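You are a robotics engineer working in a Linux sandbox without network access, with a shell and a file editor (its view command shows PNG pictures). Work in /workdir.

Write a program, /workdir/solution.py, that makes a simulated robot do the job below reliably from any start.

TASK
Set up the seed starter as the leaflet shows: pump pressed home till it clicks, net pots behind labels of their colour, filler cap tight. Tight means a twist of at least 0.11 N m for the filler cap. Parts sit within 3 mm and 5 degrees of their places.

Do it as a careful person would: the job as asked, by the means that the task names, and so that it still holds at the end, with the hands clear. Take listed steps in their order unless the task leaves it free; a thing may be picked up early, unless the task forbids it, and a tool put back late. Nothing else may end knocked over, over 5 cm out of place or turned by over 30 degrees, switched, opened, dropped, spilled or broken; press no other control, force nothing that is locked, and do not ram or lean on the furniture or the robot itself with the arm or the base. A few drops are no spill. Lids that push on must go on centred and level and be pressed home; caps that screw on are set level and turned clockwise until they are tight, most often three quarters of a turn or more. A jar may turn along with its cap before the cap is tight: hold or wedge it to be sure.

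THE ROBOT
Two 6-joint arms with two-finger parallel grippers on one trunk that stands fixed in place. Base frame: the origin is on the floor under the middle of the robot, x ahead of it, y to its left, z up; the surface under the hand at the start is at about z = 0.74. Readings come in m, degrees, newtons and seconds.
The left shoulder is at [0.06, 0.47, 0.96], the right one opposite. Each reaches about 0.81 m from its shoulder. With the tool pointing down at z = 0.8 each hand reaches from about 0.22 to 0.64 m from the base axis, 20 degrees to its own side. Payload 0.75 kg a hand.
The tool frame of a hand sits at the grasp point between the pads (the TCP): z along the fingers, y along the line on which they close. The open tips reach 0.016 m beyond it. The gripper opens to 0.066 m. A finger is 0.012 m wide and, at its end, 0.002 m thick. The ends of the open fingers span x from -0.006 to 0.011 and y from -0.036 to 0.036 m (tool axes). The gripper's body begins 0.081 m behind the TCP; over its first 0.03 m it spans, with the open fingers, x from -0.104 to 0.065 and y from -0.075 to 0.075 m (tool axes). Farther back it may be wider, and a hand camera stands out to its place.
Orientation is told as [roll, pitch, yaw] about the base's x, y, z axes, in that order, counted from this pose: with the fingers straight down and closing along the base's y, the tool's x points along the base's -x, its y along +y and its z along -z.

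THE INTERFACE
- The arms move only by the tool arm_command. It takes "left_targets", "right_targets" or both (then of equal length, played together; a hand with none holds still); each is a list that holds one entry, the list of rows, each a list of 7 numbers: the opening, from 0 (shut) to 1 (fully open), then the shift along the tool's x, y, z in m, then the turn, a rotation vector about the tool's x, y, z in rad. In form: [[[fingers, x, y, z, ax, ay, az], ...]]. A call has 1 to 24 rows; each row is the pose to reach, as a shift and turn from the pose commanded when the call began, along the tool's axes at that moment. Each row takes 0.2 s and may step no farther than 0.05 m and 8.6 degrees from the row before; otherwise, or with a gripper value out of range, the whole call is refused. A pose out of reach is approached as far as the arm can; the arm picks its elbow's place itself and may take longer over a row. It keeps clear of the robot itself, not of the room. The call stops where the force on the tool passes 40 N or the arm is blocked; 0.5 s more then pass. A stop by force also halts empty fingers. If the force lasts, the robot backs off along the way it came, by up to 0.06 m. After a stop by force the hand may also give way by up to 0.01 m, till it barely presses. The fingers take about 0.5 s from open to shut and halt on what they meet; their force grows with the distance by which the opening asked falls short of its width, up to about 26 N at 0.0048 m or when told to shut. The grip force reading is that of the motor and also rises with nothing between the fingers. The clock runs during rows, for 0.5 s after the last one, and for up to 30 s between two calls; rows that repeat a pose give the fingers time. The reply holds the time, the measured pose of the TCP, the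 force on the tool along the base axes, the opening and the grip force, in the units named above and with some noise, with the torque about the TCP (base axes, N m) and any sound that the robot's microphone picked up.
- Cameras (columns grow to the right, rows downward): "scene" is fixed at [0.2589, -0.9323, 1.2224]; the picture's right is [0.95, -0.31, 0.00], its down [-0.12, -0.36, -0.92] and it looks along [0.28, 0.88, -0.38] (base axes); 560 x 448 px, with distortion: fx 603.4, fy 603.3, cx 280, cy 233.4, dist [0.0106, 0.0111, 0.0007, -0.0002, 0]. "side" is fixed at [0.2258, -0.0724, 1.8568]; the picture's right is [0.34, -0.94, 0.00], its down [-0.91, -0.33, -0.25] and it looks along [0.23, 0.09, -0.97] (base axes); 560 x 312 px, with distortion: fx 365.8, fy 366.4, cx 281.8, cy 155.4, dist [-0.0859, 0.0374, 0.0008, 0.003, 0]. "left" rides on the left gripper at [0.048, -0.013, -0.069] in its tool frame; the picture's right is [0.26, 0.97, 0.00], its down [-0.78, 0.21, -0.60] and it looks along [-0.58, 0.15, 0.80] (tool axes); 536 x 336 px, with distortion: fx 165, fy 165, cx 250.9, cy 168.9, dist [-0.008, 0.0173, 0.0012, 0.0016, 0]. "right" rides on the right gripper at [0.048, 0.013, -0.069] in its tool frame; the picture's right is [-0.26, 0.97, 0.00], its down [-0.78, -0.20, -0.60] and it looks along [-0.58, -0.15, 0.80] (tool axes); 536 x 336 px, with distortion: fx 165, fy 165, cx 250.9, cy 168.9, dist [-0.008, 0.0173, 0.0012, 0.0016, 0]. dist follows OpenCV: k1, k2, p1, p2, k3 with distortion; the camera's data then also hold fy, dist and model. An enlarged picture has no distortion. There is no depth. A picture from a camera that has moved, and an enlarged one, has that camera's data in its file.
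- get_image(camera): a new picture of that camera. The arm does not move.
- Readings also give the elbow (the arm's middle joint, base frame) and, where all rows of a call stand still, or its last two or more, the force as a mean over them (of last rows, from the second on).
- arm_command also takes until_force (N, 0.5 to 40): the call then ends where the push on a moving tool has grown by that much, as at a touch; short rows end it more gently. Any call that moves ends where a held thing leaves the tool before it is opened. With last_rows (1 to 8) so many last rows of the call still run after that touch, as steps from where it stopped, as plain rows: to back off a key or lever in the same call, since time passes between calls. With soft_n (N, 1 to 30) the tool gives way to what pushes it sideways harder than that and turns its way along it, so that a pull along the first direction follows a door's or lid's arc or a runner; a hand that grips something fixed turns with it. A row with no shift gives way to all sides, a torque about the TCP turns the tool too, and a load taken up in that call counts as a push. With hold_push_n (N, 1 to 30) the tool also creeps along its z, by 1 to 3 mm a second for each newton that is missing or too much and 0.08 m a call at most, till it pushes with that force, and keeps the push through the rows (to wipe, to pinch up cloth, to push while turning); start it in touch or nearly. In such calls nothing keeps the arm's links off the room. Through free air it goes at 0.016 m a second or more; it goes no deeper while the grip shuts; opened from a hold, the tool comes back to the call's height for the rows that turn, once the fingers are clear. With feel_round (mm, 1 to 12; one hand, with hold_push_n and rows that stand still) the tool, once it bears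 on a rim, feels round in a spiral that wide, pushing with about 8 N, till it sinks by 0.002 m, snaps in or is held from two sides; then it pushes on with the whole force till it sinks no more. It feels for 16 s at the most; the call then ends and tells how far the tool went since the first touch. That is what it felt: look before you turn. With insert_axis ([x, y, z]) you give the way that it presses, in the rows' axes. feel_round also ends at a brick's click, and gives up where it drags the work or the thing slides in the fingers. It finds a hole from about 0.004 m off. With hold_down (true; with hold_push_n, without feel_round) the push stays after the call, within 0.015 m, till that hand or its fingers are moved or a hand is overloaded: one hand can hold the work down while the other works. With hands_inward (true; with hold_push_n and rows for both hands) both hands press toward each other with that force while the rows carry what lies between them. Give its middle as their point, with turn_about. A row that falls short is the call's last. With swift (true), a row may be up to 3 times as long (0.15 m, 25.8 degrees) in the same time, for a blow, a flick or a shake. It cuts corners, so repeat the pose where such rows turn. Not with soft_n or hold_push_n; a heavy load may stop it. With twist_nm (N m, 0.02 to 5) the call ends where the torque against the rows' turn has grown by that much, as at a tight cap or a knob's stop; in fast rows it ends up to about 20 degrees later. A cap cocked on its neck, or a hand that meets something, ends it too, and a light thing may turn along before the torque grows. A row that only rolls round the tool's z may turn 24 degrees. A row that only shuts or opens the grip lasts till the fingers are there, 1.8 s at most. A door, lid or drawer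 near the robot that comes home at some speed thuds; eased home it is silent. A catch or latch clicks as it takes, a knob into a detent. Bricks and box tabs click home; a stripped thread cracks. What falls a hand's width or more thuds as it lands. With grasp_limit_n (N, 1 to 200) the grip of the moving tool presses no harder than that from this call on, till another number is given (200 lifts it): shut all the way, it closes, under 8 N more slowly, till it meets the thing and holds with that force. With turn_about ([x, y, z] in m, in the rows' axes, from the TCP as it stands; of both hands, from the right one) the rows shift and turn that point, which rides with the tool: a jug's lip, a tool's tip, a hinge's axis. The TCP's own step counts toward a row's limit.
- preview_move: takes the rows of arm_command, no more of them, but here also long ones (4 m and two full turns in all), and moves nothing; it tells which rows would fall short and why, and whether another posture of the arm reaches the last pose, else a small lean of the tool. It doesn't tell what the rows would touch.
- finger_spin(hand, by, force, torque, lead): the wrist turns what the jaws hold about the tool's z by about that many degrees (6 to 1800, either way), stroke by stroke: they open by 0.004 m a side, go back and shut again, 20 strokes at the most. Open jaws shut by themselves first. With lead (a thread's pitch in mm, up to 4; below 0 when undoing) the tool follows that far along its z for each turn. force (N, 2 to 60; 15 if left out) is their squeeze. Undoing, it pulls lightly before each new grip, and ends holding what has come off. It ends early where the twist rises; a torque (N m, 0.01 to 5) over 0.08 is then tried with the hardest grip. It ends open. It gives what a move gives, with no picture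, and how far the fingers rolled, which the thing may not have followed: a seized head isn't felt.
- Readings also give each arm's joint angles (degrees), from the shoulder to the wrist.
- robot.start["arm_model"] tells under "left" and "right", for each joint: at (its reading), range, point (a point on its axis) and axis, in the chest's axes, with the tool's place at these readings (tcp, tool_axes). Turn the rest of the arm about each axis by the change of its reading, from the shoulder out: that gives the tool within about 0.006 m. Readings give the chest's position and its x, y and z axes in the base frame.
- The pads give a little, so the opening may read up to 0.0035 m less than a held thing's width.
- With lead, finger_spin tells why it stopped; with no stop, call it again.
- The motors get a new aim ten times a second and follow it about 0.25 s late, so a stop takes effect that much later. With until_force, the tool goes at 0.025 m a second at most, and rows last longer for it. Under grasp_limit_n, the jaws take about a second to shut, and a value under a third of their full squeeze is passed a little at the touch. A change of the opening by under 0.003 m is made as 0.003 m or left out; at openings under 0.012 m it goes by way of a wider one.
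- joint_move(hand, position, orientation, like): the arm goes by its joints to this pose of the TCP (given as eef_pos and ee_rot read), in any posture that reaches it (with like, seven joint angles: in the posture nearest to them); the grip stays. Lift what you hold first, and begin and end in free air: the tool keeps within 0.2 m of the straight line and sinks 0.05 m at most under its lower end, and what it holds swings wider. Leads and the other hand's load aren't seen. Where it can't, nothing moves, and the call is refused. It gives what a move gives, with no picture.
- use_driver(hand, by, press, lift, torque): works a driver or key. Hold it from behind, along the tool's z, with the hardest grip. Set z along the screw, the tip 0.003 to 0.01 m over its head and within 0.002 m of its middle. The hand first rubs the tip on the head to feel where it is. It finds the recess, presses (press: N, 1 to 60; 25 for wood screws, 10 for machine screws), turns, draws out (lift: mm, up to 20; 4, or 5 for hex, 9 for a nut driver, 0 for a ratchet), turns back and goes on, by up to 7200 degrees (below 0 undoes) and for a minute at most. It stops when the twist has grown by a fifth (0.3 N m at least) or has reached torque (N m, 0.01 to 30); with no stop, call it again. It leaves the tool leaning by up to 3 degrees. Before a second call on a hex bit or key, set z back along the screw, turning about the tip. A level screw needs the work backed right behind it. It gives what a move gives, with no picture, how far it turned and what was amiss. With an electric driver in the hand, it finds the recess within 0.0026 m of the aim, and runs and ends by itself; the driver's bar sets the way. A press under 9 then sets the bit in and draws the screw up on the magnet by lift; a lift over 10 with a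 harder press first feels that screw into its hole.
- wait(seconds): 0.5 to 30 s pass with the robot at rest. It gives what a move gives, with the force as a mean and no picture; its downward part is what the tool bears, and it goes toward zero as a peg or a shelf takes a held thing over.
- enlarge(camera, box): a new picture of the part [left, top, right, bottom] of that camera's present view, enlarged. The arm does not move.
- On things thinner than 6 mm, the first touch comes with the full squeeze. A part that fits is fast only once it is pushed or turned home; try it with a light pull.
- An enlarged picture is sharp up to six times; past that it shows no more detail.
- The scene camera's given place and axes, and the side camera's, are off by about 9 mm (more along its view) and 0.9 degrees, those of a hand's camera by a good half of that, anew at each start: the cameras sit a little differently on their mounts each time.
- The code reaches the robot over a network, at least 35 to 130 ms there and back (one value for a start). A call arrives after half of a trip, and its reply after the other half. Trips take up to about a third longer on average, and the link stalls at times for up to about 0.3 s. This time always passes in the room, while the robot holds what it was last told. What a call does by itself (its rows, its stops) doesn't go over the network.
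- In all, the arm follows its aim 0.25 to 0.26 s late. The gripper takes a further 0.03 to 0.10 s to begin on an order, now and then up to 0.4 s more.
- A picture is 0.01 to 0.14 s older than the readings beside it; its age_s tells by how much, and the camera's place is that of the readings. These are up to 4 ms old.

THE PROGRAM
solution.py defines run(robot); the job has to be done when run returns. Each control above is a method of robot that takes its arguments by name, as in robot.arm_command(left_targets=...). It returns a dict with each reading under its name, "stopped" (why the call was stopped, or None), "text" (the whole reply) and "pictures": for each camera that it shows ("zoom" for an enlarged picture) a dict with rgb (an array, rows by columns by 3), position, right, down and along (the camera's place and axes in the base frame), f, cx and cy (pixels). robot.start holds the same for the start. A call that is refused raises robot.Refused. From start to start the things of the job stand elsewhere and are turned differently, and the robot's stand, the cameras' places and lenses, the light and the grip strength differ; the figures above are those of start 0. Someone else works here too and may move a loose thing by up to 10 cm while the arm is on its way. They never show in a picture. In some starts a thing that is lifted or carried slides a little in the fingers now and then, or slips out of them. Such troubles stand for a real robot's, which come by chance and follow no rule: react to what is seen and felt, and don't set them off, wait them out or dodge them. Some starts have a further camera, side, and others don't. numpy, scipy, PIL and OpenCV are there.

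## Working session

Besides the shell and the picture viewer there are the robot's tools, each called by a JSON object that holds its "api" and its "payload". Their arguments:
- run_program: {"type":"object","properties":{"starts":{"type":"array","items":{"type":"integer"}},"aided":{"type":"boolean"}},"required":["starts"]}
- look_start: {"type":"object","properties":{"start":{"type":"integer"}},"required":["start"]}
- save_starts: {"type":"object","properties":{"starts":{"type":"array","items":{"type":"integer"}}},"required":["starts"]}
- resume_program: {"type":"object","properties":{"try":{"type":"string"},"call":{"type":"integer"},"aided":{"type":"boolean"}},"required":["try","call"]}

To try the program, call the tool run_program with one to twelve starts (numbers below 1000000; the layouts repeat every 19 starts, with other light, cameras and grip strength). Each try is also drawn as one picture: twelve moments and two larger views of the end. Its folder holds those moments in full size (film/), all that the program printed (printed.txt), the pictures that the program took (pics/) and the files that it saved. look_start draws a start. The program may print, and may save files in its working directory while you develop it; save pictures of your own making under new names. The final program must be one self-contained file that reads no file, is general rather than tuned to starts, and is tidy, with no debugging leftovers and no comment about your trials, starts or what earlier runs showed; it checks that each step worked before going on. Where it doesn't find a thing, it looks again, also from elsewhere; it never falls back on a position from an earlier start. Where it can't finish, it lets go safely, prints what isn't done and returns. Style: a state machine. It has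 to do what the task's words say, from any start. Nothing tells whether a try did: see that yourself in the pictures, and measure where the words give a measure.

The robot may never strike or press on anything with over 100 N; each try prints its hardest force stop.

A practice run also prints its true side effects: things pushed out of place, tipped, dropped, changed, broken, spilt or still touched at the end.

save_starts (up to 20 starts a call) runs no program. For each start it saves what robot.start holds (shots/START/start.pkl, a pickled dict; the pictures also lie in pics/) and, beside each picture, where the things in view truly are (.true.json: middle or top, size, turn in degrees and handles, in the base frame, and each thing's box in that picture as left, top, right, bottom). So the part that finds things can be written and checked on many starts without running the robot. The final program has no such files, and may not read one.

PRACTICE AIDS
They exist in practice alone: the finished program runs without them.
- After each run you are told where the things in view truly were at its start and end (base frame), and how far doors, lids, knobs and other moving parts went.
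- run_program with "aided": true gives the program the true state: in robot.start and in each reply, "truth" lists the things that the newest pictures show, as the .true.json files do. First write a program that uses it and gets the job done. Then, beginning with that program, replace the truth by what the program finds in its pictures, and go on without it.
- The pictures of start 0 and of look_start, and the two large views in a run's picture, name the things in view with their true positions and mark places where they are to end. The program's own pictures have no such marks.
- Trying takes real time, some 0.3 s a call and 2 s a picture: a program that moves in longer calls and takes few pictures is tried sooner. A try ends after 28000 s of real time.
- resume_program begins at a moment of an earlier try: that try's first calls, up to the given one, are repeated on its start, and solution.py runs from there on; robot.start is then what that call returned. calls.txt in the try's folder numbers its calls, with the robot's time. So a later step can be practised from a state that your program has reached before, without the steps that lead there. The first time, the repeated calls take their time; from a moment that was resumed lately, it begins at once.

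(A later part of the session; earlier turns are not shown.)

```bash
cd /workdir; cat src/m6*.py src/m7*.py
```

```text
# ------------------------------------------------------------------------------ pictures

GAZE = np.arctan(0.56)
# Each colour's log(red / green) and log(blue / green) under white light, and how far they scatter.
COLOURS = {"mat": (-0.19, -0.21, 0.04), "wood": (0.17, -0.31, 0.04), "pale": (0.0, -0.01, 0.085),
           "brown": (0.17, -0.13, 0.04), "blue": (-0.48, 0.56, 0.17), "green": (-0.69, -0.76, 0.2),
           "purple": (0.44, 0.79, 0.2), "orange": (0.55, -0.95, 0.22)}


class View:
    """An enlarged picture from a hand camera, with the arm's state when it was taken."""

    def __init__(self, arm, picture):
        self.arm, self.joints, self.width = arm, arm.joints, arm.width
        self.load = [(arm.held.kind.mesh, inverse(arm.mount()) @ arm.hold)] if arm.held else []
        self.rgb, self.focal = picture["rgb"], picture["f"]
        self.centre = np.array([picture["cx"], picture["cy"]]) - 0.5
        self.fields = {}

    @property
    def pose(self):
        return self.arm.camera(self.joints)

    def pixels(self, seen):
        """Where points of the camera's frame fall in the picture."""
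        return seen[..., :2] / np.maximum(seen[..., 2:], 5 * MM) * self.focal + self.centre

    def homography(self, height):
        """The map from the cells over the table, at a height, to the picture."""
        camera = inverse(self.pose)
        plane = np.c_[camera[:3, Y] * CELL, camera[:3, X] * CELL, apply(camera, CELLS[0, 0] + height * UP)]
        return np.array([[self.focal, 0, self.centre[0]], [0, self.focal, self.centre[1]], [0, 0, 1]]) @ plane

    def paint(self, mask, mesh, seen, value):
        """Fills in the silhouette of a mesh whose pose in the camera's frame is given."""
        quads = apply(seen, mesh.quads[mesh.facing(inverse(seen)[:3, 3])])
        for quad in np.clip(self.pixels(quads[quads[..., Z].max(1) > 5 * MM]), -9000, 9000):
            cv2.fillConvexPoly(mask, np.round(quad).astype(np.int32), value)
        return mask

    def blurred(self, blur):
        return cv2.GaussianBlur(self.rgb.astype(np.float32), (0, 0), blur)

    @cached_property
    def image(self):
        return self.blurred(0.8)

    @cached_property
    def clear(self):
        """1 where the picture is not covered by the fingers, else 0."""
        mask = np.zeros(self.rgb.shape[:2], np.uint8)
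        mask[3:-3, 3:-3] = 1
        self.paint(mask, finger_mesh(self.width, 1.3), inverse(self.arm.mount()), 0)
        return cv2.erode(mask, np.ones((3, 3))).astype(np.float32)

    def chroma(self):
        level = np.log(self.blurred(1.3) + 4)
        return level[..., ::2] - level[..., 1:2]

    @cached_property
    def colours(self):
        """The index of each pixel's colour."""
        red, blue = np.moveaxis(self.chroma() - np.float32(self.arm.colour_cast), -1, 0)
        return np.argmin([((red - r) ** 2 + (blue - b) ** 2) / (2 * scatter ** 2) + np.float32(2 * np.log(scatter))
                          for r, b, scatter in COLOURS.values()], 0).astype(np.uint8)

    def shows(self, names):
        return np.float32([name in names for name in COLOURS])[self.colours]

    def orientation(self, blur):
        """The way of the edges at each pixel, as a vector of twice their angle that is shorter for faint ones."""
        blur = 0.8 * 1.5 ** max(0, round(np.log(blur / 0.8) / np.log(1.5)))
        if blur not in self.fields:
            image = self.blurred(blur)
            across, down = (cv2.Sobel(image, cv2.CV_32F, *way) / 8 for way in ((1, 0), (0, 1)))
            xx, yy, xy = (np.einsum("ijk,ijk->ij", a, b) for a, b in ((across, across), (down, down), (across, down)))
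            self.fields = {blur: np.dstack([xx - yy, 2 * xy]) / (xx + yy + 14 / blur ** 2)[..., None]}
        return self.fields[blur]


def sample(image, pixels):
    """The image's values at an array of pixels with two leading axes."""
    return cv2.remap(image, pixels.astype(np.float32), None, cv2.INTER_LINEAR)


def colour_cast(views):
    """The shift of chroma that best brings the two commonest colours, mat and wood, to their own."""
    chroma = np.vstack([view.chroma()[::4, ::4][view.clear[::4, ::4] > 0] for view in views])
    counts = cv2.GaussianBlur(np.histogram2d(*chroma.T, 200, [(-1, 1)] * 2)[0], (0, 0), 2)
    casts = grid(*[np.arange(-40, 41)] * 2)
    mat, wood = (counts[tuple((casts + np.round(np.multiply(COLOURS[name][:2], 100)).astype(int) + 100).T)]
                 for name in ("mat", "wood"))
    return (casts[np.argmax(mat * wood)] + 0.5) / 100


def snap(arm, point, field):
    """A picture around a point, high enough to show a field of that size there."""
    if arm.restless:
        arm.pause()
    size, focal, centre = arm.lens
    seen = apply(inverse(arm.camera()), point)
    depth = max(seen[Z], 0.02)
    half = size / 2 * np.clip(field * focal / depth / size[1], 1 / 6, 0.75)
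    middle = np.clip(seen[:2] / depth * focal + centre, half, size - half)
    box = np.round(np.r_[middle - half, middle + half]).astype(int).tolist()
    return View(arm, arm.robot.enlarge(camera=arm.side, box=box)["pictures"]["zoom"])


def viewpoints(arm, point, distances):
    """Joint angles from which the camera has a point clear of the fingers, and the ways from it to the camera."""
    distance, bearing, slant, roll = grid(distances, full_turn(16), np.array([8, 20, 32, 44, 56]) * DEG,
                                          full_turn(16)).T
    frames = shift(point) @ about(Z, bearing) @ about(Y, slant) @ about(Z, roll) @ shift(np.outer(distance, UP))
    joints = arm.solve(frames @ about(X, np.pi - GAZE) @ inverse(arm.mount()))
    usable = strain(joints) < 3
    return joints[usable], frames[usable, :3, Z]


def visit(world, arm, joints, cost, margin=25 * MM):
    """Moves to the cheapest of the given postures that has room and a way to it; tells whether there was one."""
    order = np.argsort(cost)
    for first in range(0, min(len(order), 240), 24):
        batch = joints[order[first:first + 24]]
        for goal in batch[world.room(arm, batch) > margin][:3]:
            if world.route(arm, goal) is not None:
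                world.travel(arm, goal)
                return True
    return False


def journey(arm, joints):
    """A cost for the length of the way to each posture."""
    return length((joints - arm.joints) * [1.5, 1.5, 1, 0.6, 0.6, 0.4])
# ------------------------------------------------------------ fitting shapes to pictures

@dataclass(eq=False)
class Sighting:
    """A shape's pose in the camera's frame and how sharply the edges fix it.

    `match` tells how well the outline runs along edges, `share` how much of it is in sight,
    and `merit` how much of the picture it explains.
    """
    view: View
    seen: np.ndarray
    information: np.ndarray
    match: float = 0.0
    share: float = 0.0
    merit: float = -np.inf

    @property
    def pose(self):
        return self.view.pose @ self.seen


def spread(pose, pivot, level, height, lean, yaw):
    """The covariance, in its own frame, of a pose that is uncertain by so much about a pivot in the world."""
    into = transport(shift(-pivot) @ pose)
    return into @ np.diag(np.square([level, level, height, lean, lean, yaw])) @ into.T


class Tracer:
    """Lays the outline of a mesh over the edges of a picture; poses are in the camera's frame.

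    Parts of the outline may be hidden by things that stay where they are, and by the riders
    of the thing that the mesh stands for, which move with it.
    """

    def __init__(self, view, mesh, occluders=(), masked=True, thing=None):
        self.view, self.mesh = view, mesh
        riders = thing.riders if thing else []
        self.riders = [(rider.kind.mesh, inverse(rider.pose) @ thing.pose) for rider in riders]
        self.occluders = [(other.kind.mesh, inverse(other.pose) @ view.pose) for other in occluders if other not in riders]
        self.clear = view.clear if masked else np.pad(np.ones(np.subtract(view.rgb.shape[:2], 6), np.float32), 3)

    def scale(self, seen):
        """Pixels per metre at the mesh."""
        return self.view.focal / max(apply(seen, self.mesh.centre)[Z], 0.04)

    def outline(self, seen, count):
        """About that many points of the mesh's outline, their directions in the picture, and which are in sight."""
        spacing = max(2.0, 7 * self.mesh.radius * self.scale(seen) / count) / self.view.focal
        points, normals = self.mesh.outline(inverse(seen)[:3, 3], spacing)
        in_sight = np.ones(len(points), bool)
        for mesh, camera in self.occluders + [(mesh, place @ inverse(seen)) for mesh, place in self.riders]:
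            in_sight &= ~mesh.hides(camera[:3, 3], apply(camera @ seen, points))
        return points, unit((normals @ seen[:3, :3].T)[:, :2]), in_sight

    def scan(self, seen, offsets, blur, count=70):
        """For each offset, how well the outline runs along edges and what share of it is in sight."""
        points, across, in_sight = self.outline(seen, count)
        if in_sight.sum() < 4:
            return np.zeros((2, len(offsets)))
        pixels = self.view.pixels(apply(seen, points[in_sight]).astype(np.float32) + np.float32(offsets)[:, None])
        x, y = across[in_sight].T
        field, clear = sample(self.view.orientation(blur), pixels), sample(self.clear, pixels)
        along = (field[..., 0] * (x * x - y * y) + field[..., 1] * 2 * x * y) * clear
        return along.sum(1) / (clear.sum(1) + 2), clear.sum(1) / len(points)

    def search(self, seen, radius, depths=(0.0,)):
        """The pose shifted across the line of sight, by up to a radius, and along it to where it matches best."""
        step = max(radius / 9, 1.5 / self.scale(seen))
        sideways = np.arange(-9, 10) * step
        x, y, depth = grid(*[sideways[np.abs(sideways) <= radius]] * 2, depths).T
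        offsets = np.c_[x, y, 0 * x] + np.outer(depth, unit(apply(seen, self.mesh.centre)))
        match, share = self.scan(seen, offsets, 0.8 * step * self.scale(seen), 120)
        return shift(offsets[np.argmax(match * np.sqrt(share) - 0.06 * (x * x + y * y) / radius ** 2)]) @ seen

    def edges(self, seen, reach):
        """For points of the outline, the likeliest edge within so many pixels, and how distinct it is."""
        points, across, in_sight = self.outline(seen, 220)
        pixels = self.view.pixels(apply(seen, points))
        if len(points):
            in_sight &= sample(self.clear, pixels[None])[0] > 0.9
        points, across, pixels = points[in_sight], across[in_sight], pixels[in_sight]
        if len(points) < 8:
            return None
        steps = np.arange(-reach - 1.5, reach + 1.6, 0.5)
        profile = sample(self.view.image, pixels[:, None] + across[:, None] * steps[:, None])
        slope, steps = length(profile[:, 2:] - profile[:, :-2]), steps[2:-2]
        before, here, after = slope[:, :-2], slope[:, 1:-1], slope[:, 2:]
        merit = ((here >= before) & (here > after)) * here ** 0.7 * np.exp(-0.7 * (steps / reach) ** 2)
        pick = np.arange(len(points)), merit.argmax(1)
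        bend = np.minimum((before - 2 * here + after)[pick], -1e-6)
        offset = steps[pick[1]] + np.clip(0.25 * (before - after)[pick] / bend, -0.5, 0.5)
        return points, across, pixels + across * offset[:, None], np.clip(here[pick] / 8 - 0.25, 0, 1) * merit.any(1)

    def fit(self, seen, expected, covariance, reaches=(7, 5, 3, 2, 2)):
        """Refines a pose by the edges near its outline, weighed against where the mesh is expected."""
        stiffness, information = np.linalg.inv(covariance), np.zeros((6, 6))
        for reach in reaches:
            found = self.edges(seen, reach)
            if found is None:
                return Sighting(self.view, seen, 0 * information)
            points, across, targets, weights = found
            noise = max(reach / 2.5, 0.7)
            for _ in range(3):
                ahead = apply(seen, points)
                miss = ((self.view.pixels(ahead) - targets) * across).sum(1)
                rate = np.c_[across, -(across * ahead[:, :2]).sum(1) / ahead[:, Z]] * self.view.focal / ahead[:, 2:]
                slopes = np.c_[rate @ seen[:3, :3], np.cross(points, rate @ seen[:3, :3])]
                trust = weights / (1 + (miss / noise) ** 2) ** 2 * min(1, 90 / len(points)) / noise
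                information = slopes.T @ (slopes * trust[:, None])
                pull = slopes.T @ (trust * miss) + stiffness @ motion_of(inverse(expected) @ seen)
                seen = seen @ rigid(-np.linalg.solve(information + stiffness, pull))
        (match,), (share,) = self.scan(seen, np.zeros((1, 3)), 0.8, 220)
        return Sighting(self.view, seen, information, match, share, (match - 0.5) * len(points))


class Calibration:
    """Finds the errors of both arms, and the tank's pose, from sightings of the tank and of the fingers."""

    ERROR_SPREAD = np.r_[np.array([0.7, 0.7, 0.7, 2.5, 2.5, 2.5]) * DEG, np.array([4, 4, 9]) * MM, [0.5 * DEG] * 3,
                         np.array([7, 7, 4]) * MM]
    CAMERA_NOISE = np.diag(np.repeat([0.35 * MM, 0.1 * DEG], 3) ** 2)

    def __init__(self, arms):
        self.arms, self.stations, self.sightings = arms, [], []

    def new_station(self, pose, lean=0.1 * DEG, height=0.3 * MM):
        """The tank has come to stand somewhere else."""
        self.stations.append([pose, np.array([0.05, 0.05, height, lean, lean, 0.5]), np.zeros(6)])

    @property
    def tank(self):
        return self.stations[-1][0] @ rigid(self.stations[-1][2])

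    def add(self, sighting, of_tank=True):
        noise = transport(sighting.seen) @ self.CAMERA_NOISE @ transport(sighting.seen).T * (1 if of_tank else 0.3)
        covariance = np.linalg.inv(sighting.information + np.diag(np.repeat([100.0, 1.0], 3))) + noise
        self.sightings.append((sighting.view.arm, sighting.view.joints, len(self.stations) - 1 if of_tank else None,
                               inverse(sighting.seen), np.linalg.cholesky(np.linalg.inv(covariance))))
        self.solve()

    def misses(self, unknowns):
        """How far each sighting lies from what the unknowns predict, in units of its noise."""
        rows = []
        for arm, joints, station, unseen, weights in self.sightings:
            errors = unknowns[:, 15 * self.arms.index(arm):][:, :15]
            seen = inverse(arm.mount(errors))
            if station is not None:
                tank = self.stations[station][0] @ rigid(unknowns[:, 30 + 6 * station:][:, :6])
                seen = seen @ inverse(arm.hand(joints, errors)) @ tank
            rows.append(motion_of(unseen @ seen) @ weights)
        return np.stack(rows, 1)

    def solve(self):
        unknowns = np.concatenate([arm.errors for arm in self.arms] + [station[2] for station in self.stations])
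        scale = np.concatenate([self.ERROR_SPREAD] * 2 + [station[1] for station in self.stations])
        for tolerance in (1e6, 60.0, 25.0, 25.0):
            misses = self.misses(np.vstack([unknowns, unknowns + np.diag(scale) * 1e-4]))
            trust = (1 + (misses[0] ** 2).sum(1, keepdims=True) / tolerance) ** -0.5
            slopes = ((misses[1:] - misses[0]) * trust * 1e4).reshape(len(scale), -1)
            pull = slopes @ (misses[0] * trust).ravel() + unknowns / scale
            unknowns = unknowns - scale * np.linalg.solve(slopes @ slopes.T + np.eye(len(scale)), pull)
        self.residuals = length(misses[0])
        for index, arm in enumerate(self.arms):
            arm.errors = unknowns[15 * index:][:15]
        for station, motion in zip(self.stations, unknowns[30:].reshape(-1, 6)):
            station[2] = motion


def sight_fingers(view):
    """Where the camera sees its own fingers."""
    tracer = Tracer(view, finger_mesh(view.width), masked=False)
    expected = inverse(view.arm.mount())
    covariance = transport(expected) @ np.diag(Calibration.ERROR_SPREAD[6:12] ** 2) @ transport(expected).T
    starts = [tracer.search(shift(UP * depth) @ expected, 7 * MM) for depth in np.arange(-20, 21, 4) * MM]
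    return max((tracer.fit(start, expected, covariance) for start in starts), key=lambda sighting: sighting.match)
```

```bash
cd /workdir; cat src/m8*.py src/ma*.py
```

```text
# ------------------------------------------------------------------------- finding parts

class Chart:
    """What a set of views shows on level slices over the table, apart from things that are known."""

    def __init__(self, world, views, but=()):
        self.world, self.views = world, views
        self.unexplained = [view.clear * cv2.warpPerspective(np.float32(world.table), view.homography(TABLE_TOP),
                                                             view.clear.shape[::-1]) for view in views]
        for view, unexplained in zip(views, self.unexplained):
            for mesh, seen in view.load:
                view.paint(unexplained, mesh, seen, 0)
        self.explain([thing for thing in world.things if thing not in but and not world.holder(thing)])

    def explain(self, things):
        for view, unexplained in zip(self.views, self.unexplained):
            camera = inverse(view.pose)
            for thing in things:
                view.paint(unexplained, thing.kind.mesh, camera @ thing.pose, 0)

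    def share(self, colours, *heights):
        """For each cell of the slices at some heights, the share of the views that see one of the colours there."""
        votes = np.zeros(CELLS.shape[:2] + (2,), np.float32)
        for view, unexplained in zip(self.views, self.unexplained):
            ballot = np.dstack([view.shows(colours) * unexplained, unexplained])
            for height in heights:
                votes += cv2.warpPerspective(ballot, np.linalg.inv(view.homography(height)), CELLS.shape[1::-1])
        return votes[..., 0] / (votes[..., 1] + 0.15 * len(heights) ** 2)

    def patches(self, colours, height, area):
        """The cells of each patch of the colours that is larger than an area."""
        mask = cv2.morphologyEx(np.uint8(self.share(colours, height) > 0.6), cv2.MORPH_OPEN, np.ones((5, 5)))
        labels = cv2.connectedComponents(mask)[1]
        return [CELLS[labels == label] for label in np.flatnonzero(np.bincount(labels.ravel()) * CELL ** 2 > area) if label]

    def guesses(self, kind, count):
        """For the places where the colours best suit a kind, the poses in which it might rest there."""
        if not self.views:
            return
        poses, scores = [], []
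        for rest in kind.rests:
            height = apply(rest, kind.mesh.centre)[Z]
            slices = TABLE_TOP + 5 * MM + height * np.array([1.0] if height < 40 * MM else [0.6, 1.1, 1.6])
            likeness = self.share(kind.colours, *slices)
            if len(kind.colours) > 1:
                likeness *= cv2.dilate(self.share(kind.colours[:1], *slices), np.ones((17, 17)))
            span = np.arange(-int(kind.mesh.radius / CELL) - 6, int(kind.mesh.radius / CELL) + 7) * CELL
            for pose in about(Z, kind.yaws(rest)) @ rest:
                distance = Obstacle(kind.solids, pose).distance(grid(span, span, [height])).reshape(len(span), -1)
                inside, around = distance < 0, (distance > 5 * MM) & (distance < 12 * MM)
                poses.append(pose)
                scores.append(cv2.filter2D(likeness, -1, inside / inside.sum() - 0.6 * around / around.sum(),
                                           borderType=cv2.BORDER_CONSTANT))
        best = np.max(scores, 0) * self.world.table
        for _ in range(count):
            row, column = np.unravel_index(best.argmax(), best.shape)
            if best[row, column] < 0.22:
                return
            near = np.s_[max(row - 5, 0):row + 6, max(column - 5, 0):column + 6]
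            places = [CELLS[near].reshape(-1, 3)[score[near].argmax()] for score in scores]
            floor = (0.88 if kind.mesh.radius > 0.08 else 0.4) * best[row, column]
            yield [self.world.settled(kind, shift(place + MAT_TOP * UP) @ pose)
                   for place, pose, score in zip(places, poses, scores) if score[near].max() > floor]
            best[length(CELLS - CELLS[row, column]) < max(22 * MM, 0.5 * kind.mesh.radius)] = 0

    def best_views(self, kind, pose):
        """The views that show a part in this pose, the one that shows it best first."""
        points = apply(pose, kind.points[::len(kind.points) // 40 + 1])
        worth = []
        for view, unexplained in zip(self.views, self.unexplained):
            seen = apply(inverse(view.pose), points)
            middle = unit(seen.mean(0))
            share = sample(unexplained, view.pixels(seen)[None]).mean()
            worth.append(share ** 3 * np.sqrt(view.focal / length(seen).mean() * max(middle[Z], 0)) * (share > 0.35))
        return [self.views[index] for index in np.argsort(worth)[::-1] if worth[index] > 0]

    def confirm(self, kind, poses, radius=9 * MM):
        """Tries poses near one place against the edges; gives the best one's sightings in up to three views."""
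        views = self.best_views(kind, poses[0])[:3]
        if not views:
            return []
        tracers = [Tracer(view, kind.mesh, self.world.things) for view in views]
        step = radius / 4.5
        offsets = grid(*[np.arange(-4, 5) * step] * 2, [0.0])
        camera, ranked = inverse(views[0].pose), []
        for pose in poses:
            match, share = tracers[0].scan(camera @ pose, offsets @ camera[:3, :3].T,
                                           0.8 * step * tracers[0].scale(camera @ pose))
            ranked.append((np.max(match * np.sqrt(share)), shift(offsets[np.argmax(match * np.sqrt(share))]) @ pose))
        ranked.sort(key=lambda entry: -entry[0])
        finalists = {}
        for _, pose in ranked:
            finalists.setdefault(round(pose[2, 2], 1), []).append(pose)
        return max((self.refine(kind, tracers, pose) for same_rest in finalists.values() for pose in same_rest[:2]),
                   key=lambda sightings: sum(max(sighting.merit, -20) for sighting in sightings))

    def refine(self, kind, tracers, pose):
        """Fits a resting part to one view after the other."""
        covariance, sightings = resting_spread(self.world, kind, pose), []
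        for tracer in tracers:
            expected = inverse(tracer.view.pose) @ pose
            drift = spread(pose, apply(pose, kind.mesh.centre), MM, MM, 0.3 * DEG, 0.3 * DEG) * bool(sightings)
            sightings.append(tracer.fit(expected, expected, covariance + drift, (5, 3, 2, 2)))
            pose = sightings[-1].pose if sightings[-1].match > 0.5 else pose
            covariance = np.linalg.inv(np.linalg.inv(covariance + drift) + sightings[-1].information * 0.5)
        return sightings

    def guesses_on(self, kind, bearers):
        """For places all over the first of the bearers, the poses in which a part might rest on them."""
        for place in apply(bearers[0].pose, grid(np.arange(-110, 111, 22), np.arange(-55, 56, 22), [0.0]) * MM):
            heights = np.unique(self.world.ground(place + grid(*[[-0.008, 0.008]] * 2, [0.0]), bearers).round(3))
            for height in heights:
                yield [planar(*place[:2], height, yaw) @ rest for rest in kind.rests for yaw in kind.yaws(rest)]

    def find(self, kind, count, hints=(), bearers=()):
        """Up to that many parts of a kind that are not yet known, the surest first; on the bearers, if any are given."""
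        candidates, least = [], 0.62 if bearers else 0.45
        guesses = self.guesses_on(kind, bearers) if bearers else self.guesses(kind, 2 * count + 3)
        for poses in [*guesses, *([hint] for hint in hints)]:
            sightings = self.confirm(kind, poses, 13 * MM if bearers else 9 * MM)
            if sightings and sightings[0].match > 0.5 and sightings[0].share > 0.5 and tint(sightings[0], kind) > 0.4:
                match = np.average([each.match for each in sightings], weights=[each.share ** 2 for each in sightings])
                candidates.append((match, [each.pose for each in sightings if each.match > 0.5][-1]))
        found = []
        for match, pose in sorted(candidates, key=lambda candidate: -candidate[0]):
            thing = Thing(kind, pose)
            if match > least and all(other.distance(thing.points).min() > -5 * MM
                                    and length(other.centre - thing.centre) > 15 * MM
                                    for other in self.world.things + found):
                found.append(thing)
        return found[:count]


def tint(sighting, kind):
    """The share of a sighted part that has the colours of its kind."""
    view = sighting.view
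    mask = view.paint(np.zeros_like(view.clear), kind.mesh, sighting.seen, 1) * view.clear
    return (view.shows(kind.colours) * mask).sum() / (mask.sum() + 1)


def resting_spread(world, kind, pose):
    """How uncertain the pose of a part is that rests about there; across the mat's edge it may lean."""
    centre = apply(pose, kind.mesh.centre)
    if world.mat is None:
        return spread(pose, centre, 15 * MM, 12 * MM, 3 * DEG, 8 * DEG)
    if world.rests_level(kind, pose) and apply(pose, kind.points)[:, Z].min() < MAT_TOP + 4 * MM:
        return spread(pose, centre, 6 * MM, 0.7 * MM, 0.8 * DEG, 10 * DEG)
    return spread(pose, centre, 6 * MM, 4 * MM, 5 * DEG, 10 * DEG)


def find_mat(chart):
    """The mat as an obstacle, or None if what is seen of it is too small."""
    patches = chart.patches(["mat"], MAT_TOP, 0.004)
    if not patches:
        return None
    (x, y), sides, angle = cv2.minAreaRect(np.float32(np.vstack(patches)[:, :2] / MM))
    if min(sides) < 250 or max(sides) < 650:
        return None
    return Obstacle([block(sides[0] / 2, sides[1] / 2, 0, 700, MAT_TOP / MM)], planar(x * MM, y * MM, 0, angle * DEG))


def find_leaflet(chart, mat):
    """The leaflet behind the mat, as a leaning wall to keep clear of."""
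    behind, middle = apply(mat.pose, block_points(mat.solids, 0.1))[:, X].max(), mat.pose[Y, 3]
    patches = [cells for cells in chart.patches(["pale"], TABLE_TOP, 0.0015)
               if cells[:, X].max() > CELLS[-3, 0, X] and abs(cells[:, Y].mean() - middle) < 0.35]
    cells = np.vstack(patches or [grid([behind + 20 * MM], [middle - 0.3, middle + 0.3], [0.0])])
    cells = cells[cells[:, X] > behind + 15 * MM]
    right, left = np.percentile(cells[:, Y], [2, 98])
    foot = shift([cells[:, X].min(), (left + right) / 2, TABLE_TOP])
    return Obstacle([block(100, max((left - right) / 2 / MM, 210) + 10, 0, 0, 330, 100)], foot @ about(Y, 12 * DEG))


def find_table(chart, leaflet):
    """The cells of the table on which a part may stand."""
    cells = np.vstack(chart.patches(["wood", "mat"], TABLE_TOP, 0.01))
    table = np.zeros(CELLS.shape[:2], np.uint8)
    cv2.fillConvexPoly(table, cv2.convexHull(np.int32(np.round((cells - CELLS[0, 0]) / CELL))[:, 1::-1].copy()), 1)
    return (cv2.erode(table, np.ones((11, 11))) > 0) & (leaflet.distance(CELLS + TABLE_TOP * UP) > 2 * MM)


def find_fixtures(world, views):
    """Takes note of where the mat, the leaflet and the table's edges are."""
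    world.table = np.ones_like(world.table)
    chart = Chart(world, views)
    mat = find_mat(chart)
    if mat is None:
        raise Trouble("the mat was not found")
    leaflet = find_leaflet(chart, mat)
    world.mat, world.table, world.fixtures = mat, find_table(chart, leaflet), [TABLE, ROBOT_BASE, mat, leaflet]


def sight_tank(view, tank, pose, occluders, sure):
    """Fits the tank near a pose, trying wider and wider unless sure of it; None if it is not there."""
    tracer, camera = Tracer(view, TANK.mesh, occluders, thing=tank), inverse(view.pose)
    covariance = spread(pose, view.pose[:3, 3], 0.02, 0.02, 3 * DEG, 8 * DEG)
    for radius, turns in [(6 * MM, [0]), (25 * MM, [0, -6, 6])] + [(50 * MM, range(-24, 25, 6))] * (not sure):
        starts = [tracer.search(camera @ pose @ about(Z, turn * DEG), radius, np.linspace(-0.4, 0.4, 3) * radius)
                  for turn in turns]
        starts.sort(key=lambda start: -tracer.scan(start, np.zeros((1, 3)), 4.0, 150)[0][0])
        best = max((tracer.fit(tracer.search(start, radius / 3, np.linspace(-0.3, 0.3, 5) * radius), start, covariance,
                               (12, 8, 5, 3, 2, 2)) for start in starts[:3]), key=lambda sighting: sighting.merit)
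        if best.match > 0.8 and best.share > 0.3:
            return best
    return None
# ------------------------------------------------------------------------------- looking

REST_POSTURE = np.array([0, -25, 105, 0, 85, 0]) * DEG
CORNERS = np.array([(1, 1), (-1, -1), (1, -1), (-1, 1)])
SURVEY_POINTS = [(0.28, 0.36), (0.41, 0.36), (0.54, 0.36), (0.67, 0.36), (0.67, 0.1), (0.54, 0.1), (0.41, 0.1), (0.28, 0.1)]


def give_way(world, arm):
    """Takes the other arm to its rest, so that this one has the table to itself."""
    for other in world.arms:
        if other is not arm and np.abs(other.joints - REST_POSTURE).max() > 10 * DEG:
            world.travel(other, REST_POSTURE)


def nearest_arm(world, point):
    return min(world.arms, key=lambda arm: length(arm.shoulder[:3, 3] - point) + bool(arm.held))


def look_at(world, arm, point, distances, field, earlier=(), toward=UP, weight=1.0):
    """A picture of a point, from about a given direction and unlike earlier ones; None if there is no way."""
    give_way(world, arm)
    joints, ways = viewpoints(arm, point, distances)
    cost = strain(joints) + weight * np.arccos(np.clip(ways @ toward, -1, 1))
    unlike = [length(joints - view.joints) for view in earlier if view.arm is arm]
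    cost += -2 * np.minimum(np.min(unlike, 0), 1.5) if unlike else 0.3 * journey(arm, joints)
    return snap(arm, point, field) if visit(world, arm, joints, cost) else None


def survey(world, toward=UP):
    """Overlapping pictures of the whole table."""
    views = []
    for arm in world.arms:
        give_way(world, arm)
        for x, y in SURVEY_POINTS:
            point = np.array([x, np.copysign(y, arm.shoulder[Y, 3]), TABLE_TOP])
            joints, ways = viewpoints(arm, point, [0.33, 0.38])
            cost = (strain(joints) + 4 * np.arccos(np.clip(ways @ toward, -1, 1)) + 0.5 * journey(arm, joints)
                    + 4 * arm.camera(joints)[:, X, X] ** 2)
            if visit(world, arm, joints, cost):
                views.append(snap(arm, point, 0.3))
    return views


def sight(world, view, thing, covariance, radius=0.0, pose=None):
    """The best fit of a part within a radius of where it is expected."""
    tracer = Tracer(view, thing.kind.mesh, world.others(thing))
    expected = inverse(view.pose) @ (thing.pose if pose is None else pose)
    starts = [expected] + [tracer.search(expected, radius * part) for part in (0.4, 1.0) if radius]
    return max((tracer.fit(start, expected, covariance) for start in starts), key=lambda sighting: sighting.merit)


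def credible(sighting, kind):
    return sighting.match > 0.5 and sighting.share > 0.2 and tint(sighting, kind) > 0.35


def sight_in_all(world, views, thing, pose, covariance, radius, least=0.5):
    """A part's pose from several pictures in turn; None unless most of them show it."""
    shown = 0
    for view in views:
        drift = spread(pose, apply(pose, thing.kind.mesh.centre), 0.5 * MM, 0.5 * MM, 0.2 * DEG, 0.2 * DEG)
        sighting = sight(world, view, thing, covariance + drift, 2 * MM if shown else radius, pose)
        if credible(sighting, thing.kind) and sighting.match > least:
            pose, shown = sighting.pose, shown + 1
            covariance = np.linalg.inv(np.linalg.inv(covariance + drift) + 0.5 * sighting.information)
    return pose if shown > len(views) / 2 else None


def close_up(arm, thing):
    return snap(arm, thing.centre, 2 * thing.kind.mesh.radius + 30 * MM)


def measure_grasp(world, arm, closely=False):
    """Finds in pictures how the part sits in the fingers; tells whether it was seen there."""
    thing = arm.held
    views = [close_up(arm, thing)]
    if closely and thing.kind.mesh.radius > 50 * MM:
        views.append(snap(arm, thing.pose[:3, 3] + 10 * MM * UP, 70 * MM))
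    for looseness, swings in ((1.0, [0]), (3.0, [0, 15, -15, 30, -30, 50, -50, 70, -70, 90, -90])):
        play = np.array([2 * MM * looseness, 0.6 * MM, 2 * MM * looseness, 1.2 * DEG, 3 * DEG * looseness, 1.2 * DEG])
        holds = about(Y, np.array(swings) * DEG) @ arm.hold
        spreads = [transport(hold) @ np.diag(play ** 2) @ transport(hold).T for hold in holds]
        sightings = [sight(world, views[0], thing, covariance, 5 * MM * looseness, arm.hand() @ hold)
                     for hold, covariance in zip(holds, spreads)]
        best = int(np.argmax([sighting.merit for sighting in sightings]))
        if credible(sightings[best], thing.kind):
            pose = sight_in_all(world, views, thing, sightings[best].pose, spreads[best], 0) if views[1:] else None
            thing.pose = sightings[best].pose if pose is None else pose
            arm.grasp = replace(arm.grasp, pose=inverse(thing.pose) @ arm.hand())
            return True
    return False


def look_around(world, point, count, field):
    """Pictures of a point from several sides."""
    views = []
    for _ in range(count):
        view = look_at(world, nearest_arm(world, point), point, [0.9 * field + 0.06, 1.1 * field + 0.08], field, views, weight=3.0)
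        views += [view] if view else []
    return views


def hunt(world, kind, tank):
    """Looks closely on and around the tank for a part that the surveys have not shown."""
    bearers = [tank, *tank.riders]
    views = look_around(world, tank.centre, 4, 0.22)
    found = Chart(world, views, bearers).find(kind, 1, bearers=bearers)
    for aside in CORNERS * [0.12, 0.08]:
        if not found:
            views += look_around(world, apply(tank.pose, np.r_[aside, 0]), 2, 0.26)
            found = Chart(world, views).find(kind, 1)
    return found[0] if found else None


def label_votes(view, tank, occluders):
    """For each label along the tank's x axis, the share of its area that shows each pot colour."""
    votes = []
    for place in (-1, 0, 1):
        points = apply(tank.pose, grid(place * HOLE_PITCH + np.arange(-18, 19, 3), [-64.5], np.arange(20, 43, 2)) * MM)
        hidden = [thing.kind.mesh.hides(apply(inverse(thing.pose), view.pose[:3, 3]), apply(inverse(thing.pose), points))
                  for thing in occluders]
        pixels = view.pixels(apply(inverse(view.pose), points))[None]
        votes.append([(sample(view.shows([colour]) * view.clear, pixels)[0] * ~np.any(hidden, 0)).mean()
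                      for colour in POT_COLOURS])
    return np.array(votes)
```

```bash
cd /workdir; cat src/mc*.py
```

```text
# --------------------------------------------------------------------- the state machine

TRIES_PER_PART, TRIES_IN_ALL, STEPS_IN_ALL = 10, 40, 900


class Job:
    """The state machine. Each state is a method that does one step and returns the next state."""

    def __init__(self, robot):
        self.arms = [Arm(robot, side) for side in ("left", "right")]
        self.world, self.calibration = World(self.arms), Calibration(self.arms)
        self.views, self.slots, self.labels = [], [], None
        self.tank = self.tank_way = None
        self.tank_just_seen, self.pulls = False, 0
        self.part = self.slot = self.move = None
        self.troubles, self.steps = [], 0
        self.state = "wake"

    @property
    def failures(self):
        """How often the work on the current place has gone wrong."""
        return self.troubles.count(self.slot)

    def step(self):
        self.steps += 1
        if self.steps == STEPS_IN_ALL:
            self.state = "finish"
        try:
            self.state = getattr(self, self.state)()
        except Exception as trouble:
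            print(f"{self.state}: {trouble}")
            self.state = self.state_after(trouble)

    def state_after(self, trouble):
        self.troubles.append(self.slot)
        if self.state in ("pick", "pull_tank") and self.move:
            self.move.grip.cost += 2.0
        if self.state in ("finish", "clear_hands"):
            return "clear_hands" if self.failures < 3 else "done"
        if self.failures >= TRIES_PER_PART or len(self.troubles) >= TRIES_IN_ALL:
            return "finish"
        return "retry" if isinstance(trouble, Misfit) and self.failures % 3 else "recover"

    # Getting to know the table.

    def wake(self):
        """Each hand camera finds its own fingers, and so its place on the hand."""
        for arm in self.arms:
            for turn in (0, 35, -35):
                self.world.travel(arm, REST_POSTURE + np.eye(6)[5] * turn * DEG)
                sighting = sight_fingers(snap(arm, apply(arm.hand(), -12 * MM * UP), 0.08))
                if sighting.match > 0.65:
                    self.calibration.add(sighting, of_tank=False)
                    break
        return "survey_table"

    def survey_table(self):
        self.views = survey(self.world, unit(UP - [0.15 * (len(self.troubles) % 3), 0, 0]))
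        for arm in self.arms:
            arm.colour_cast = colour_cast([view for view in self.views if view.arm is arm])
        if self.world.mat:
            find_fixtures(self.world, self.views)
        return "find_tank"

    def find_tank(self):
        """Tries the places where the tank was or seems to be, and calibrates the arms on it."""
        chart = Chart(self.world, self.views, but=self.world.things)
        guesses = [poses[len(poses) // 4] for poses in chart.guesses(TANK, 4)]
        for guess in ([self.tank.pose] if self.tank else []) + guesses:
            point = apply(guess, TANK.mesh.centre)
            view = look_at(self.world, nearest_arm(self.world, point), point, [0.24, 0.3], 0.25)
            sightings = [sight_tank(view, self.tank, guess @ turn, [], False) for turn in about(Z, [0, np.pi]) if view]
            if any(sightings):
                best = max(filter(None, sightings), key=lambda sighting: sighting.merit)
                if self.tank is None:
                    self.tank = Thing(TANK, best.pose)
                    self.world.things.append(self.tank)
                self.tank_came_to(best.pose, self.first(view.arm))
                return "find_parts"
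        raise Trouble("the tank was not found")

    def tank_came_to(self, pose, arms):
        """Takes note that the tank stands about there now, and measures it with these arms."""
        self.tank.move_to(self.world.settled(TANK, planar(*pose[:3, 3], yaw_of(pose))))
        level = self.world.mat is None or self.world.rests_level(TANK, self.tank.pose, 8 * MM)
        self.calibration.new_station(self.tank.pose, *(() if level else (4 * DEG, 4 * MM)))
        count = 3 if self.world.mat else 5
        for arm in arms:
            if not arm.held and self.view_tank(arm, count) < count - 1:
                raise Trouble("the tank was not seen well enough")
        self.tank_just_seen = True

    def first(self, arm):
        return sorted(self.arms, key=lambda other: other is not arm)

    def view_tank(self, arm, count):
        """Looks at the tank from several sides, which calibrates the arm; tells how many looks showed it."""
        views, shown = [], 0
        while shown < count and len(views) < count + 3:
            view = look_at(self.world, arm, self.tank.centre, [0.24, 0.3], 0.23, views)
            if view is None:
                break
            views.append(view)
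            sighting = sight_tank(view, self.tank, self.tank.pose, self.world.others(self.tank), shown > 1)
            if sighting:
                self.calibration.add(sighting)
                self.tank.move_to(self.calibration.tank)
                shown += 1
        return shown

    def find_parts(self):
        """Finds all loose parts afresh; where they were last seen serves only as a hint."""
        world = self.world
        find_fixtures(world, self.views)
        known = [self.tank, *self.tank.riders] + [arm.held for arm in self.arms if arm.held]
        if self.slot and self.part and self.part not in known and self.found_at_seat():
            known.append(self.part)
        former, world.things = [thing for thing in world.things if thing not in known], known
        for second_look in (False, True):
            missing = list(KIT)
            for thing in world.others(self.tank):
                missing.remove(thing.kind)
            if missing and second_look:
                self.views += survey(world, unit(UP - [0.5, 0, 0]))
            chart = Chart(world, self.views)
            for kind in dict.fromkeys(missing):
                found = chart.find(kind, missing.count(kind), [thing.pose for thing in former if thing.kind is kind])
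                world.things += found
                chart.explain(found)
        posts = [thing for thing in world.things if thing.kind is POST and thing not in self.tank.riders]
        world.holders = [Obstacle(POST_HOLDER, post.pose) for post in posts if lean_of(post.pose) < 10 * DEG] or world.holders
        self.views = []
        return "read_labels"

    def found_at_seat(self):
        """Tells whether the current part is seen in, on or just beside its seat, and takes note of its pose."""
        part, seat = self.part, self.seat()
        if length((part.centre - apply(seat, part.kind.mesh.centre))[:2]) > 0.12:
            return False
        views = look_around(self.world, apply(seat, part.kind.mesh.centre), 3, 0.1 + part.kind.mesh.radius)
        for start in seat, raised(seat, self.slot.mouth / 2), raised(seat, self.slot.mouth):
            loose = spread(start, apply(start, part.kind.mesh.centre), 7 * MM, 7 * MM, 10 * DEG, 10 * DEG)
            pose = sight_in_all(self.world, views, part, start, loose, 12 * MM, 0.6)
            if pose is not None:
                part.pose = pose
                return True
        return False

    def read_labels(self):
        """Reads the colours of the labels, if the tank's front can be seen where it stands."""
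        views, votes = [], 0
        toward = unit(UP - self.tank.pose[:3, Y])
        while self.labels is None and len(views) < 3 and (self.tank_placed() or toward[X] < 0.3):
            point = apply(self.tank.pose, np.array([0, -64, 31]) * MM)
            views.append(look_at(self.world, self.arms[len(views) % 2], point, [0.2, 0.26], 0.18, (), toward, 8))
            if views[-1]:
                votes += label_votes(views[-1], self.tank, self.world.others(self.tank))
                order = votes.argmax(1)
                if len(set(order)) == 3 and (votes.max(1) > 0.1 + 0.7 * votes.sum(1)).all():
                    self.labels = [POT_COLOURS[index] for index in order]
        if not self.tank_placed():
            return "clear_way"
        if self.labels is None:
            raise Trouble("the labels could not be read")
        self.slots = self.slots or leaflet_slots(self.labels)
        return "next_part"

    # Bringing the tank within reach.

    def tank_placed(self):
        """Whether the tank stands well; one that cannot be brought there may stay farther off."""
        off = motion_of(inverse(tank_goal(self.world, self.tank)) @ self.tank.pose)
        worst = max(length(off[:2]) / (28 * MM), abs(off[5]) / (12 * DEG), lean_of(self.tank.pose) / (1.2 * DEG))
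        return worst < (1 if self.pulls < 5 else 4)

    def clear_way(self):
        self.part = self.slot = self.move = None
        plan = plan_tank_way(self.world, self.tank)
        if plan is None:
            self.pulls += 2
            raise Trouble("the tank has no way to the front")
        self.tank_way, blockers = plan
        self.part = next(iter([arm.held for arm in self.arms if arm.held] + blockers), None)
        return "plan" if self.part else "pull_tank"

    def pull_tank(self):
        self.pulls += 1
        plan = plan_pull(self.world, self.tank, self.tank_way)
        if plan is None:
            raise Trouble("no hand can take hold of the tank")
        self.move, count = plan
        arm, grip = self.move.arm, self.move.grip
        hover(self.world, arm, self.tank.pose @ grip.pose, self.move.berth.opening(grip))
        self.watch_tank(arm)
        close_on(arm, self.tank.pose @ grip.pose, grip, TANK.squeeze)
        try:
            slide(arm, self.tank_way[:count] @ grip.pose)
        finally:
            self.tank.move_to(arm.hand() @ inverse(grip.pose))
        arm.relax()
        let_go(arm, self.move.berth.opening(grip))
        self.tank_came_to(self.tank.pose, self.first(arm))
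        return "read_labels"

    def watch_tank(self, arm):
        """Checks the tank's pose in a picture from where the hand is, and sharpens it for work nearby."""
        view, expected = snap(arm, self.tank.centre, 0.2), self.calibration.tank
        near = spread(expected, arm.hand()[:3, 3], 2 * MM, 2 * MM, 0.5 * DEG, 0.5 * DEG)
        sighting = sight(self.world, view, self.tank, near, 4 * MM, expected)
        moved = length(apply(sighting.pose, TANK.points) - apply(expected, TANK.points)).max()
        if sighting.match > 0.62 and moved < 3 * MM:
            self.calibration.add(sighting)
            self.tank.move_to(sight(self.world, view, self.tank, near / 9, pose=self.calibration.tank).pose)
        elif not (self.tank_just_seen and sighting.match > 0.4):
            raise Trouble("the tank is not where it was")
        self.tank_just_seen = False

    # Moving one part.

    def next_part(self):
        """Takes up the leaflet's next step, with the part that is in hand or nearest to its seat."""
        self.slot = next((slot for slot in self.slots if slot.thing is None), None)
        if self.slot is None:
            return "inspect"
        kind, goal = self.slot.kind, apply(self.seat(), self.slot.kind.mesh.centre)
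        loose = [thing for thing in self.world.things if thing.kind is kind and thing not in self.tank.riders]
        self.part = min(loose, key=lambda thing: length(thing.centre - goal) * (not self.world.holder(thing)), default=None)
        if self.part is None:
            return "search"
        seated = length(self.part.centre - goal) < 7 * MM and not self.world.holder(self.part)
        return "check" if seated and (self.slot.secured or kind not in (PUMP, CAP)) else "plan"

    def seat(self):
        return self.tank.pose @ self.slot.pose

    def plan(self):
        """Chooses the next pick or put: straight to the goal if that is good, else by way of the table."""
        world, part = self.world, self.part
        on_tank = self.slot and self.tank.distance(part.points).min() < 15 * MM
        berths = [Berth(part.pose, self.slot.rise, 4 * MM) if on_tank else Berth(part.pose)]
        if self.slot:
            berths += [Berth(raised(self.seat(), gap), self.slot.rise - gap, 3 * MM, 400 * gap, gap)
                       for gap in np.arange(0, self.slot.drop + MM, 2 * MM)]
            self.move = plan_move(world, part, berths)
            if self.move is None or self.move.cost > REGRASP_COST + 4:
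                self.move = plan_move(world, part, berths + free_berths(world, part))
        else:
            lane = [Obstacle([block(135, 74, 10, 0, 62)], pose) for pose in self.tank_way[::2]]
            self.move = plan_move(world, part, berths + free_berths(world, part, lane, 0.0))
        if self.move is None:
            raise Trouble(f"no way to move the {part.kind.name}")
        return "carry" if self.move.arm.held else "pick"

    def pick(self):
        world, part, move, arm = self.world, self.part, self.move, self.move.arm
        grip = replace(move.grip, pose=inverse(part.pose) @ move.pose @ move.grip.pose)
        hover(world, arm, part.pose @ grip.pose, move.berth.opening(grip))
        sighting = sight(world, close_up(arm, part), part, resting_spread(world, part.kind, part.pose), 10 * MM)
        if not credible(sighting, part.kind):
            raise Trouble(f"the {part.kind.name} is not where it was")
        part.pose = sighting.pose
        close_on(arm, part.pose @ grip.pose, grip, part.kind.squeeze)
        arm.held, arm.grasp = part, replace(move.grip)
        if not measure_grasp(world, arm):
            arm.held = None
            raise Trouble(f"the {part.kind.name} is not seen in the fingers")
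        if self.slot and part.kind in (PUMP, CAP) and move.grip.fits:
            place = inverse(self.seat()) @ part.pose
            if length(place[:2, 3]) < 5 * MM and place[Z, 3] < 7.5 * MM and lean_of(place) < 10 * DEG:
                self.move = Move(arm, arm.grasp, Berth(self.seat(), play=3 * MM), part.pose, 0.0)
                return "secure"
        move_freely(arm, raised(arm.hand(), move.berth.rise), 2 * CREEP)
        return "plan"

    def carry(self):
        """Brings the part over the place where it goes, and looks at how it sits in the fingers there."""
        move, arm = self.move, self.move.arm
        give_way(self.world, arm)
        self.world.travel(arm, arm.solve(raised(move.pose, move.berth.rise) @ arm.grasp.pose))
        if not measure_grasp(self.world, arm, move.berth.snug):
            raise Trouble(f"the {self.part.kind.name} is not seen in the fingers")
        if not np.isfinite(access_cost(self.world, arm, self.part, move.berth, arm.grasp, move.pose[None] @ arm.grasp.pose)):
            return "plan"
        return "fit" if move.berth.snug else "put_down"

    def put_down(self):
        move, arm = self.move, self.move.arm
        set_down(Fitter(self.world, arm, move.pose))
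        let_go(arm, move.berth.opening(arm.grasp))
        self.part.pose = self.world.settled(self.part.kind, move.pose)
        return "plan" if self.slot or not np.isfinite(move.berth.toll) else "clear_way"

    def fitter(self):
        """Moves the held part about its seat, turned as the plan has it."""
        twin = about(Z, yaw_of(inverse(self.move.berth.pose) @ self.move.pose))
        return Fitter(self.world, self.move.arm, self.seat() @ twin)

    def fit(self):
        move, arm, slot = self.move, self.move.arm, self.slot
        self.watch_tank(arm)
        fitter, arm.sounds = self.fitter(), ""
        if slot.kind is HOOD:
            self.aim_at_tenon(fitter)
        insert(fitter, slot, move.berth.gap)
        return "secure"

    def secure(self):
        """Presses the pump home or screws the cap tight, and lets go of whichever part it is."""
        arm, slot = self.move.arm, self.slot
        try:
            if slot.kind is PUMP:
                press_home(self.fitter())
            if slot.kind is CAP:
                screw_on(self.fitter())
            slot.secured = True
        finally:
            if slot.kind not in ROOMY:
                arm.relax()
            let_go(arm, self.move.berth.opening(arm.grasp))
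        if slot.kind is CAP:
            self.tank_came_to(self.tank.pose, [arm])
        return "check"

    def aim_at_tenon(self, fitter):
        """The post has play in its socket: holds the hood aside, so that the camera sees where its top is."""
        post, arm = next(thing for thing in self.tank.riders if thing.kind is POST), fitter.arm
        aside = -22 * MM * unit(apply(inverse(fitter.seat), arm.camera()[:3, 3])[:2])
        move_freely(arm, fitter.hand(self.slot.rise, aside))
        near = spread(post.pose, post.pose[:3, 3], 0.5 * MM, 0.5 * MM, DEG, 1.5 * DEG)
        sighting = sight(self.world, snap(arm, apply(post.pose, 0.12 * UP), 0.08), post, near, 3 * MM)
        if credible(sighting, POST):
            post.pose = sighting.pose
        twist = (yaw_of(inverse(fitter.seat) @ post.pose) + np.pi / 2) % np.pi - np.pi / 2
        tenon = apply(inverse(fitter.seat) @ post.pose, 0.142 * UP)
        fitter.seat = fitter.seat @ planar(tenon[X], tenon[Y], 0.0, twist)

    def check(self):
        """Accepts the part if it is seen in its place, from where a hand is or else from several sides."""
        part, slot = self.part, self.slot
        views = [close_up(arm, part) for arm in self.arms if length(arm.hand()[:3, 3] - part.centre) < 0.15]
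        for more in (0, 3):
            views += look_around(self.world, apply(self.seat(), part.kind.mesh.centre), more, 0.1 + part.kind.mesh.radius)
            pose = self.seen_in_place(slot, part, views)
            if pose is not None:
                part.pose = pose
                if self.misplacement(slot, pose) < 0.75 + 0.1 * self.failures:
                    slot.thing = part
                    self.tank.riders.append(part)
                    return "next_part"
        if pose is None:
            raise Trouble(f"the {part.kind.name} is not seen in its place")
        raise Misfit(f"the {part.kind.name} does not sit well")

    def home(self, slot):
        return self.tank.pose @ slot.pose @ (HOOD_DROOP if slot.kind is HOOD else np.eye(4))

    def misplacement(self, slot, pose):
        """How far a pose is off, as a share of the 3 mm and 5 degrees that the task allows."""
        home, centre = self.home(slot), slot.kind.mesh.centre
        turn = motion_of(inverse(home) @ pose)[3:] * [1, 1, bool(slot.kind.symmetry)]
        return max(length(apply(pose, centre) - apply(home, centre)) / (3 * MM), length(turn) / (5 * DEG))

    def seen_in_place(self, slot, part, views):
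        """The part's pose at its place as the views show it, or None.

        Depth is poorly seen, so a part that seems neither raised nor cocked is taken to rest on its seat.
        """
        home = self.home(slot)
        centre = apply(home, slot.kind.mesh.centre)
        pose = sight_in_all(self.world, views, part, home, spread(home, centre, 2.5 * MM, 3 * MM, 3 * DEG, 3 * DEG), 5 * MM)
        if pose is None or apply(pose, slot.kind.mesh.centre)[Z] > centre[Z] + 2 * MM or lean_of(inverse(home) @ pose) > 5 * DEG:
            return pose
        return sight_in_all(self.world, views, part, home, spread(home, centre, 2.5 * MM, 0.3 * MM, 0.5 * DEG, 3 * DEG), 4 * MM)

    # When something has gone wrong, and at the end.

    def retry(self):
        for arm in self.arms:
            withdraw(self.world, arm)
        return "plan"

    def recover(self):
        """Gets the hands clear and looks at everything anew, as any loose thing may have been moved."""
        for arm in self.arms:
            withdraw(self.world, arm)
        return "survey_table"

    def search(self):
        self.part = hunt(self.world, self.slot.kind, self.tank)
        if self.part is None:
            self.troubles += [self.slot] * 3
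            raise Trouble(f"the {self.slot.kind.name} was not found")
        self.world.things.append(self.part)
        return "next_part"

    def inspect(self):
        """A last look at what can still be seen, in case a later step has upset it."""
        views = look_around(self.world, self.tank.centre + 50 * MM * UP, 4, 0.22)
        for slot in self.slots:
            part, exact = slot.thing, spread(slot.thing.pose, slot.thing.centre, MM, MM, DEG, DEG)
            clear = [view for view in views if sight(self.world, view, part, exact).share > 0.55]
            if slot.kind in (DECK, DOME, CAP, HOOD) and len(clear) > 1:
                poses = [self.seen_in_place(slot, part, [view]) for view in clear]
                if not any(pose is not None and self.misplacement(slot, pose) < 1.5 for pose in poses):
                    self.tank.riders.remove(part)
                    self.slot, self.part, slot.thing = slot, part, None
                    raise Trouble(f"the {part.kind.name} is no longer in its place")
        return "finish"

    def finish(self):
        undone = [slot.kind.name for slot in self.slots if slot.thing is None] if self.slots else ["any part"]
        print("Not fitted: " + ", ".join(undone) if undone else "The seed starter is set up.")
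        self.slot, self.troubles = None, []
        return "clear_hands"

    def clear_hands(self):
        """Puts down what is still held and takes both hands clear."""
        for arm in self.arms:
            withdraw(self.world, arm)
            if arm.held:
                self.part = arm.held
                self.move = plan_move(self.world, arm.held, [Berth(arm.held.pose)] + free_berths(self.world, arm.held, toll=0.0))
                self.world.travel(arm, arm.solve(raised(self.move.pose, self.move.berth.rise) @ arm.grasp.pose))
                self.put_down()
            self.world.travel(arm, REST_POSTURE)
        return "done"


def run(robot):
    job = Job(robot)
    while job.state != "done":
        job.step()
```

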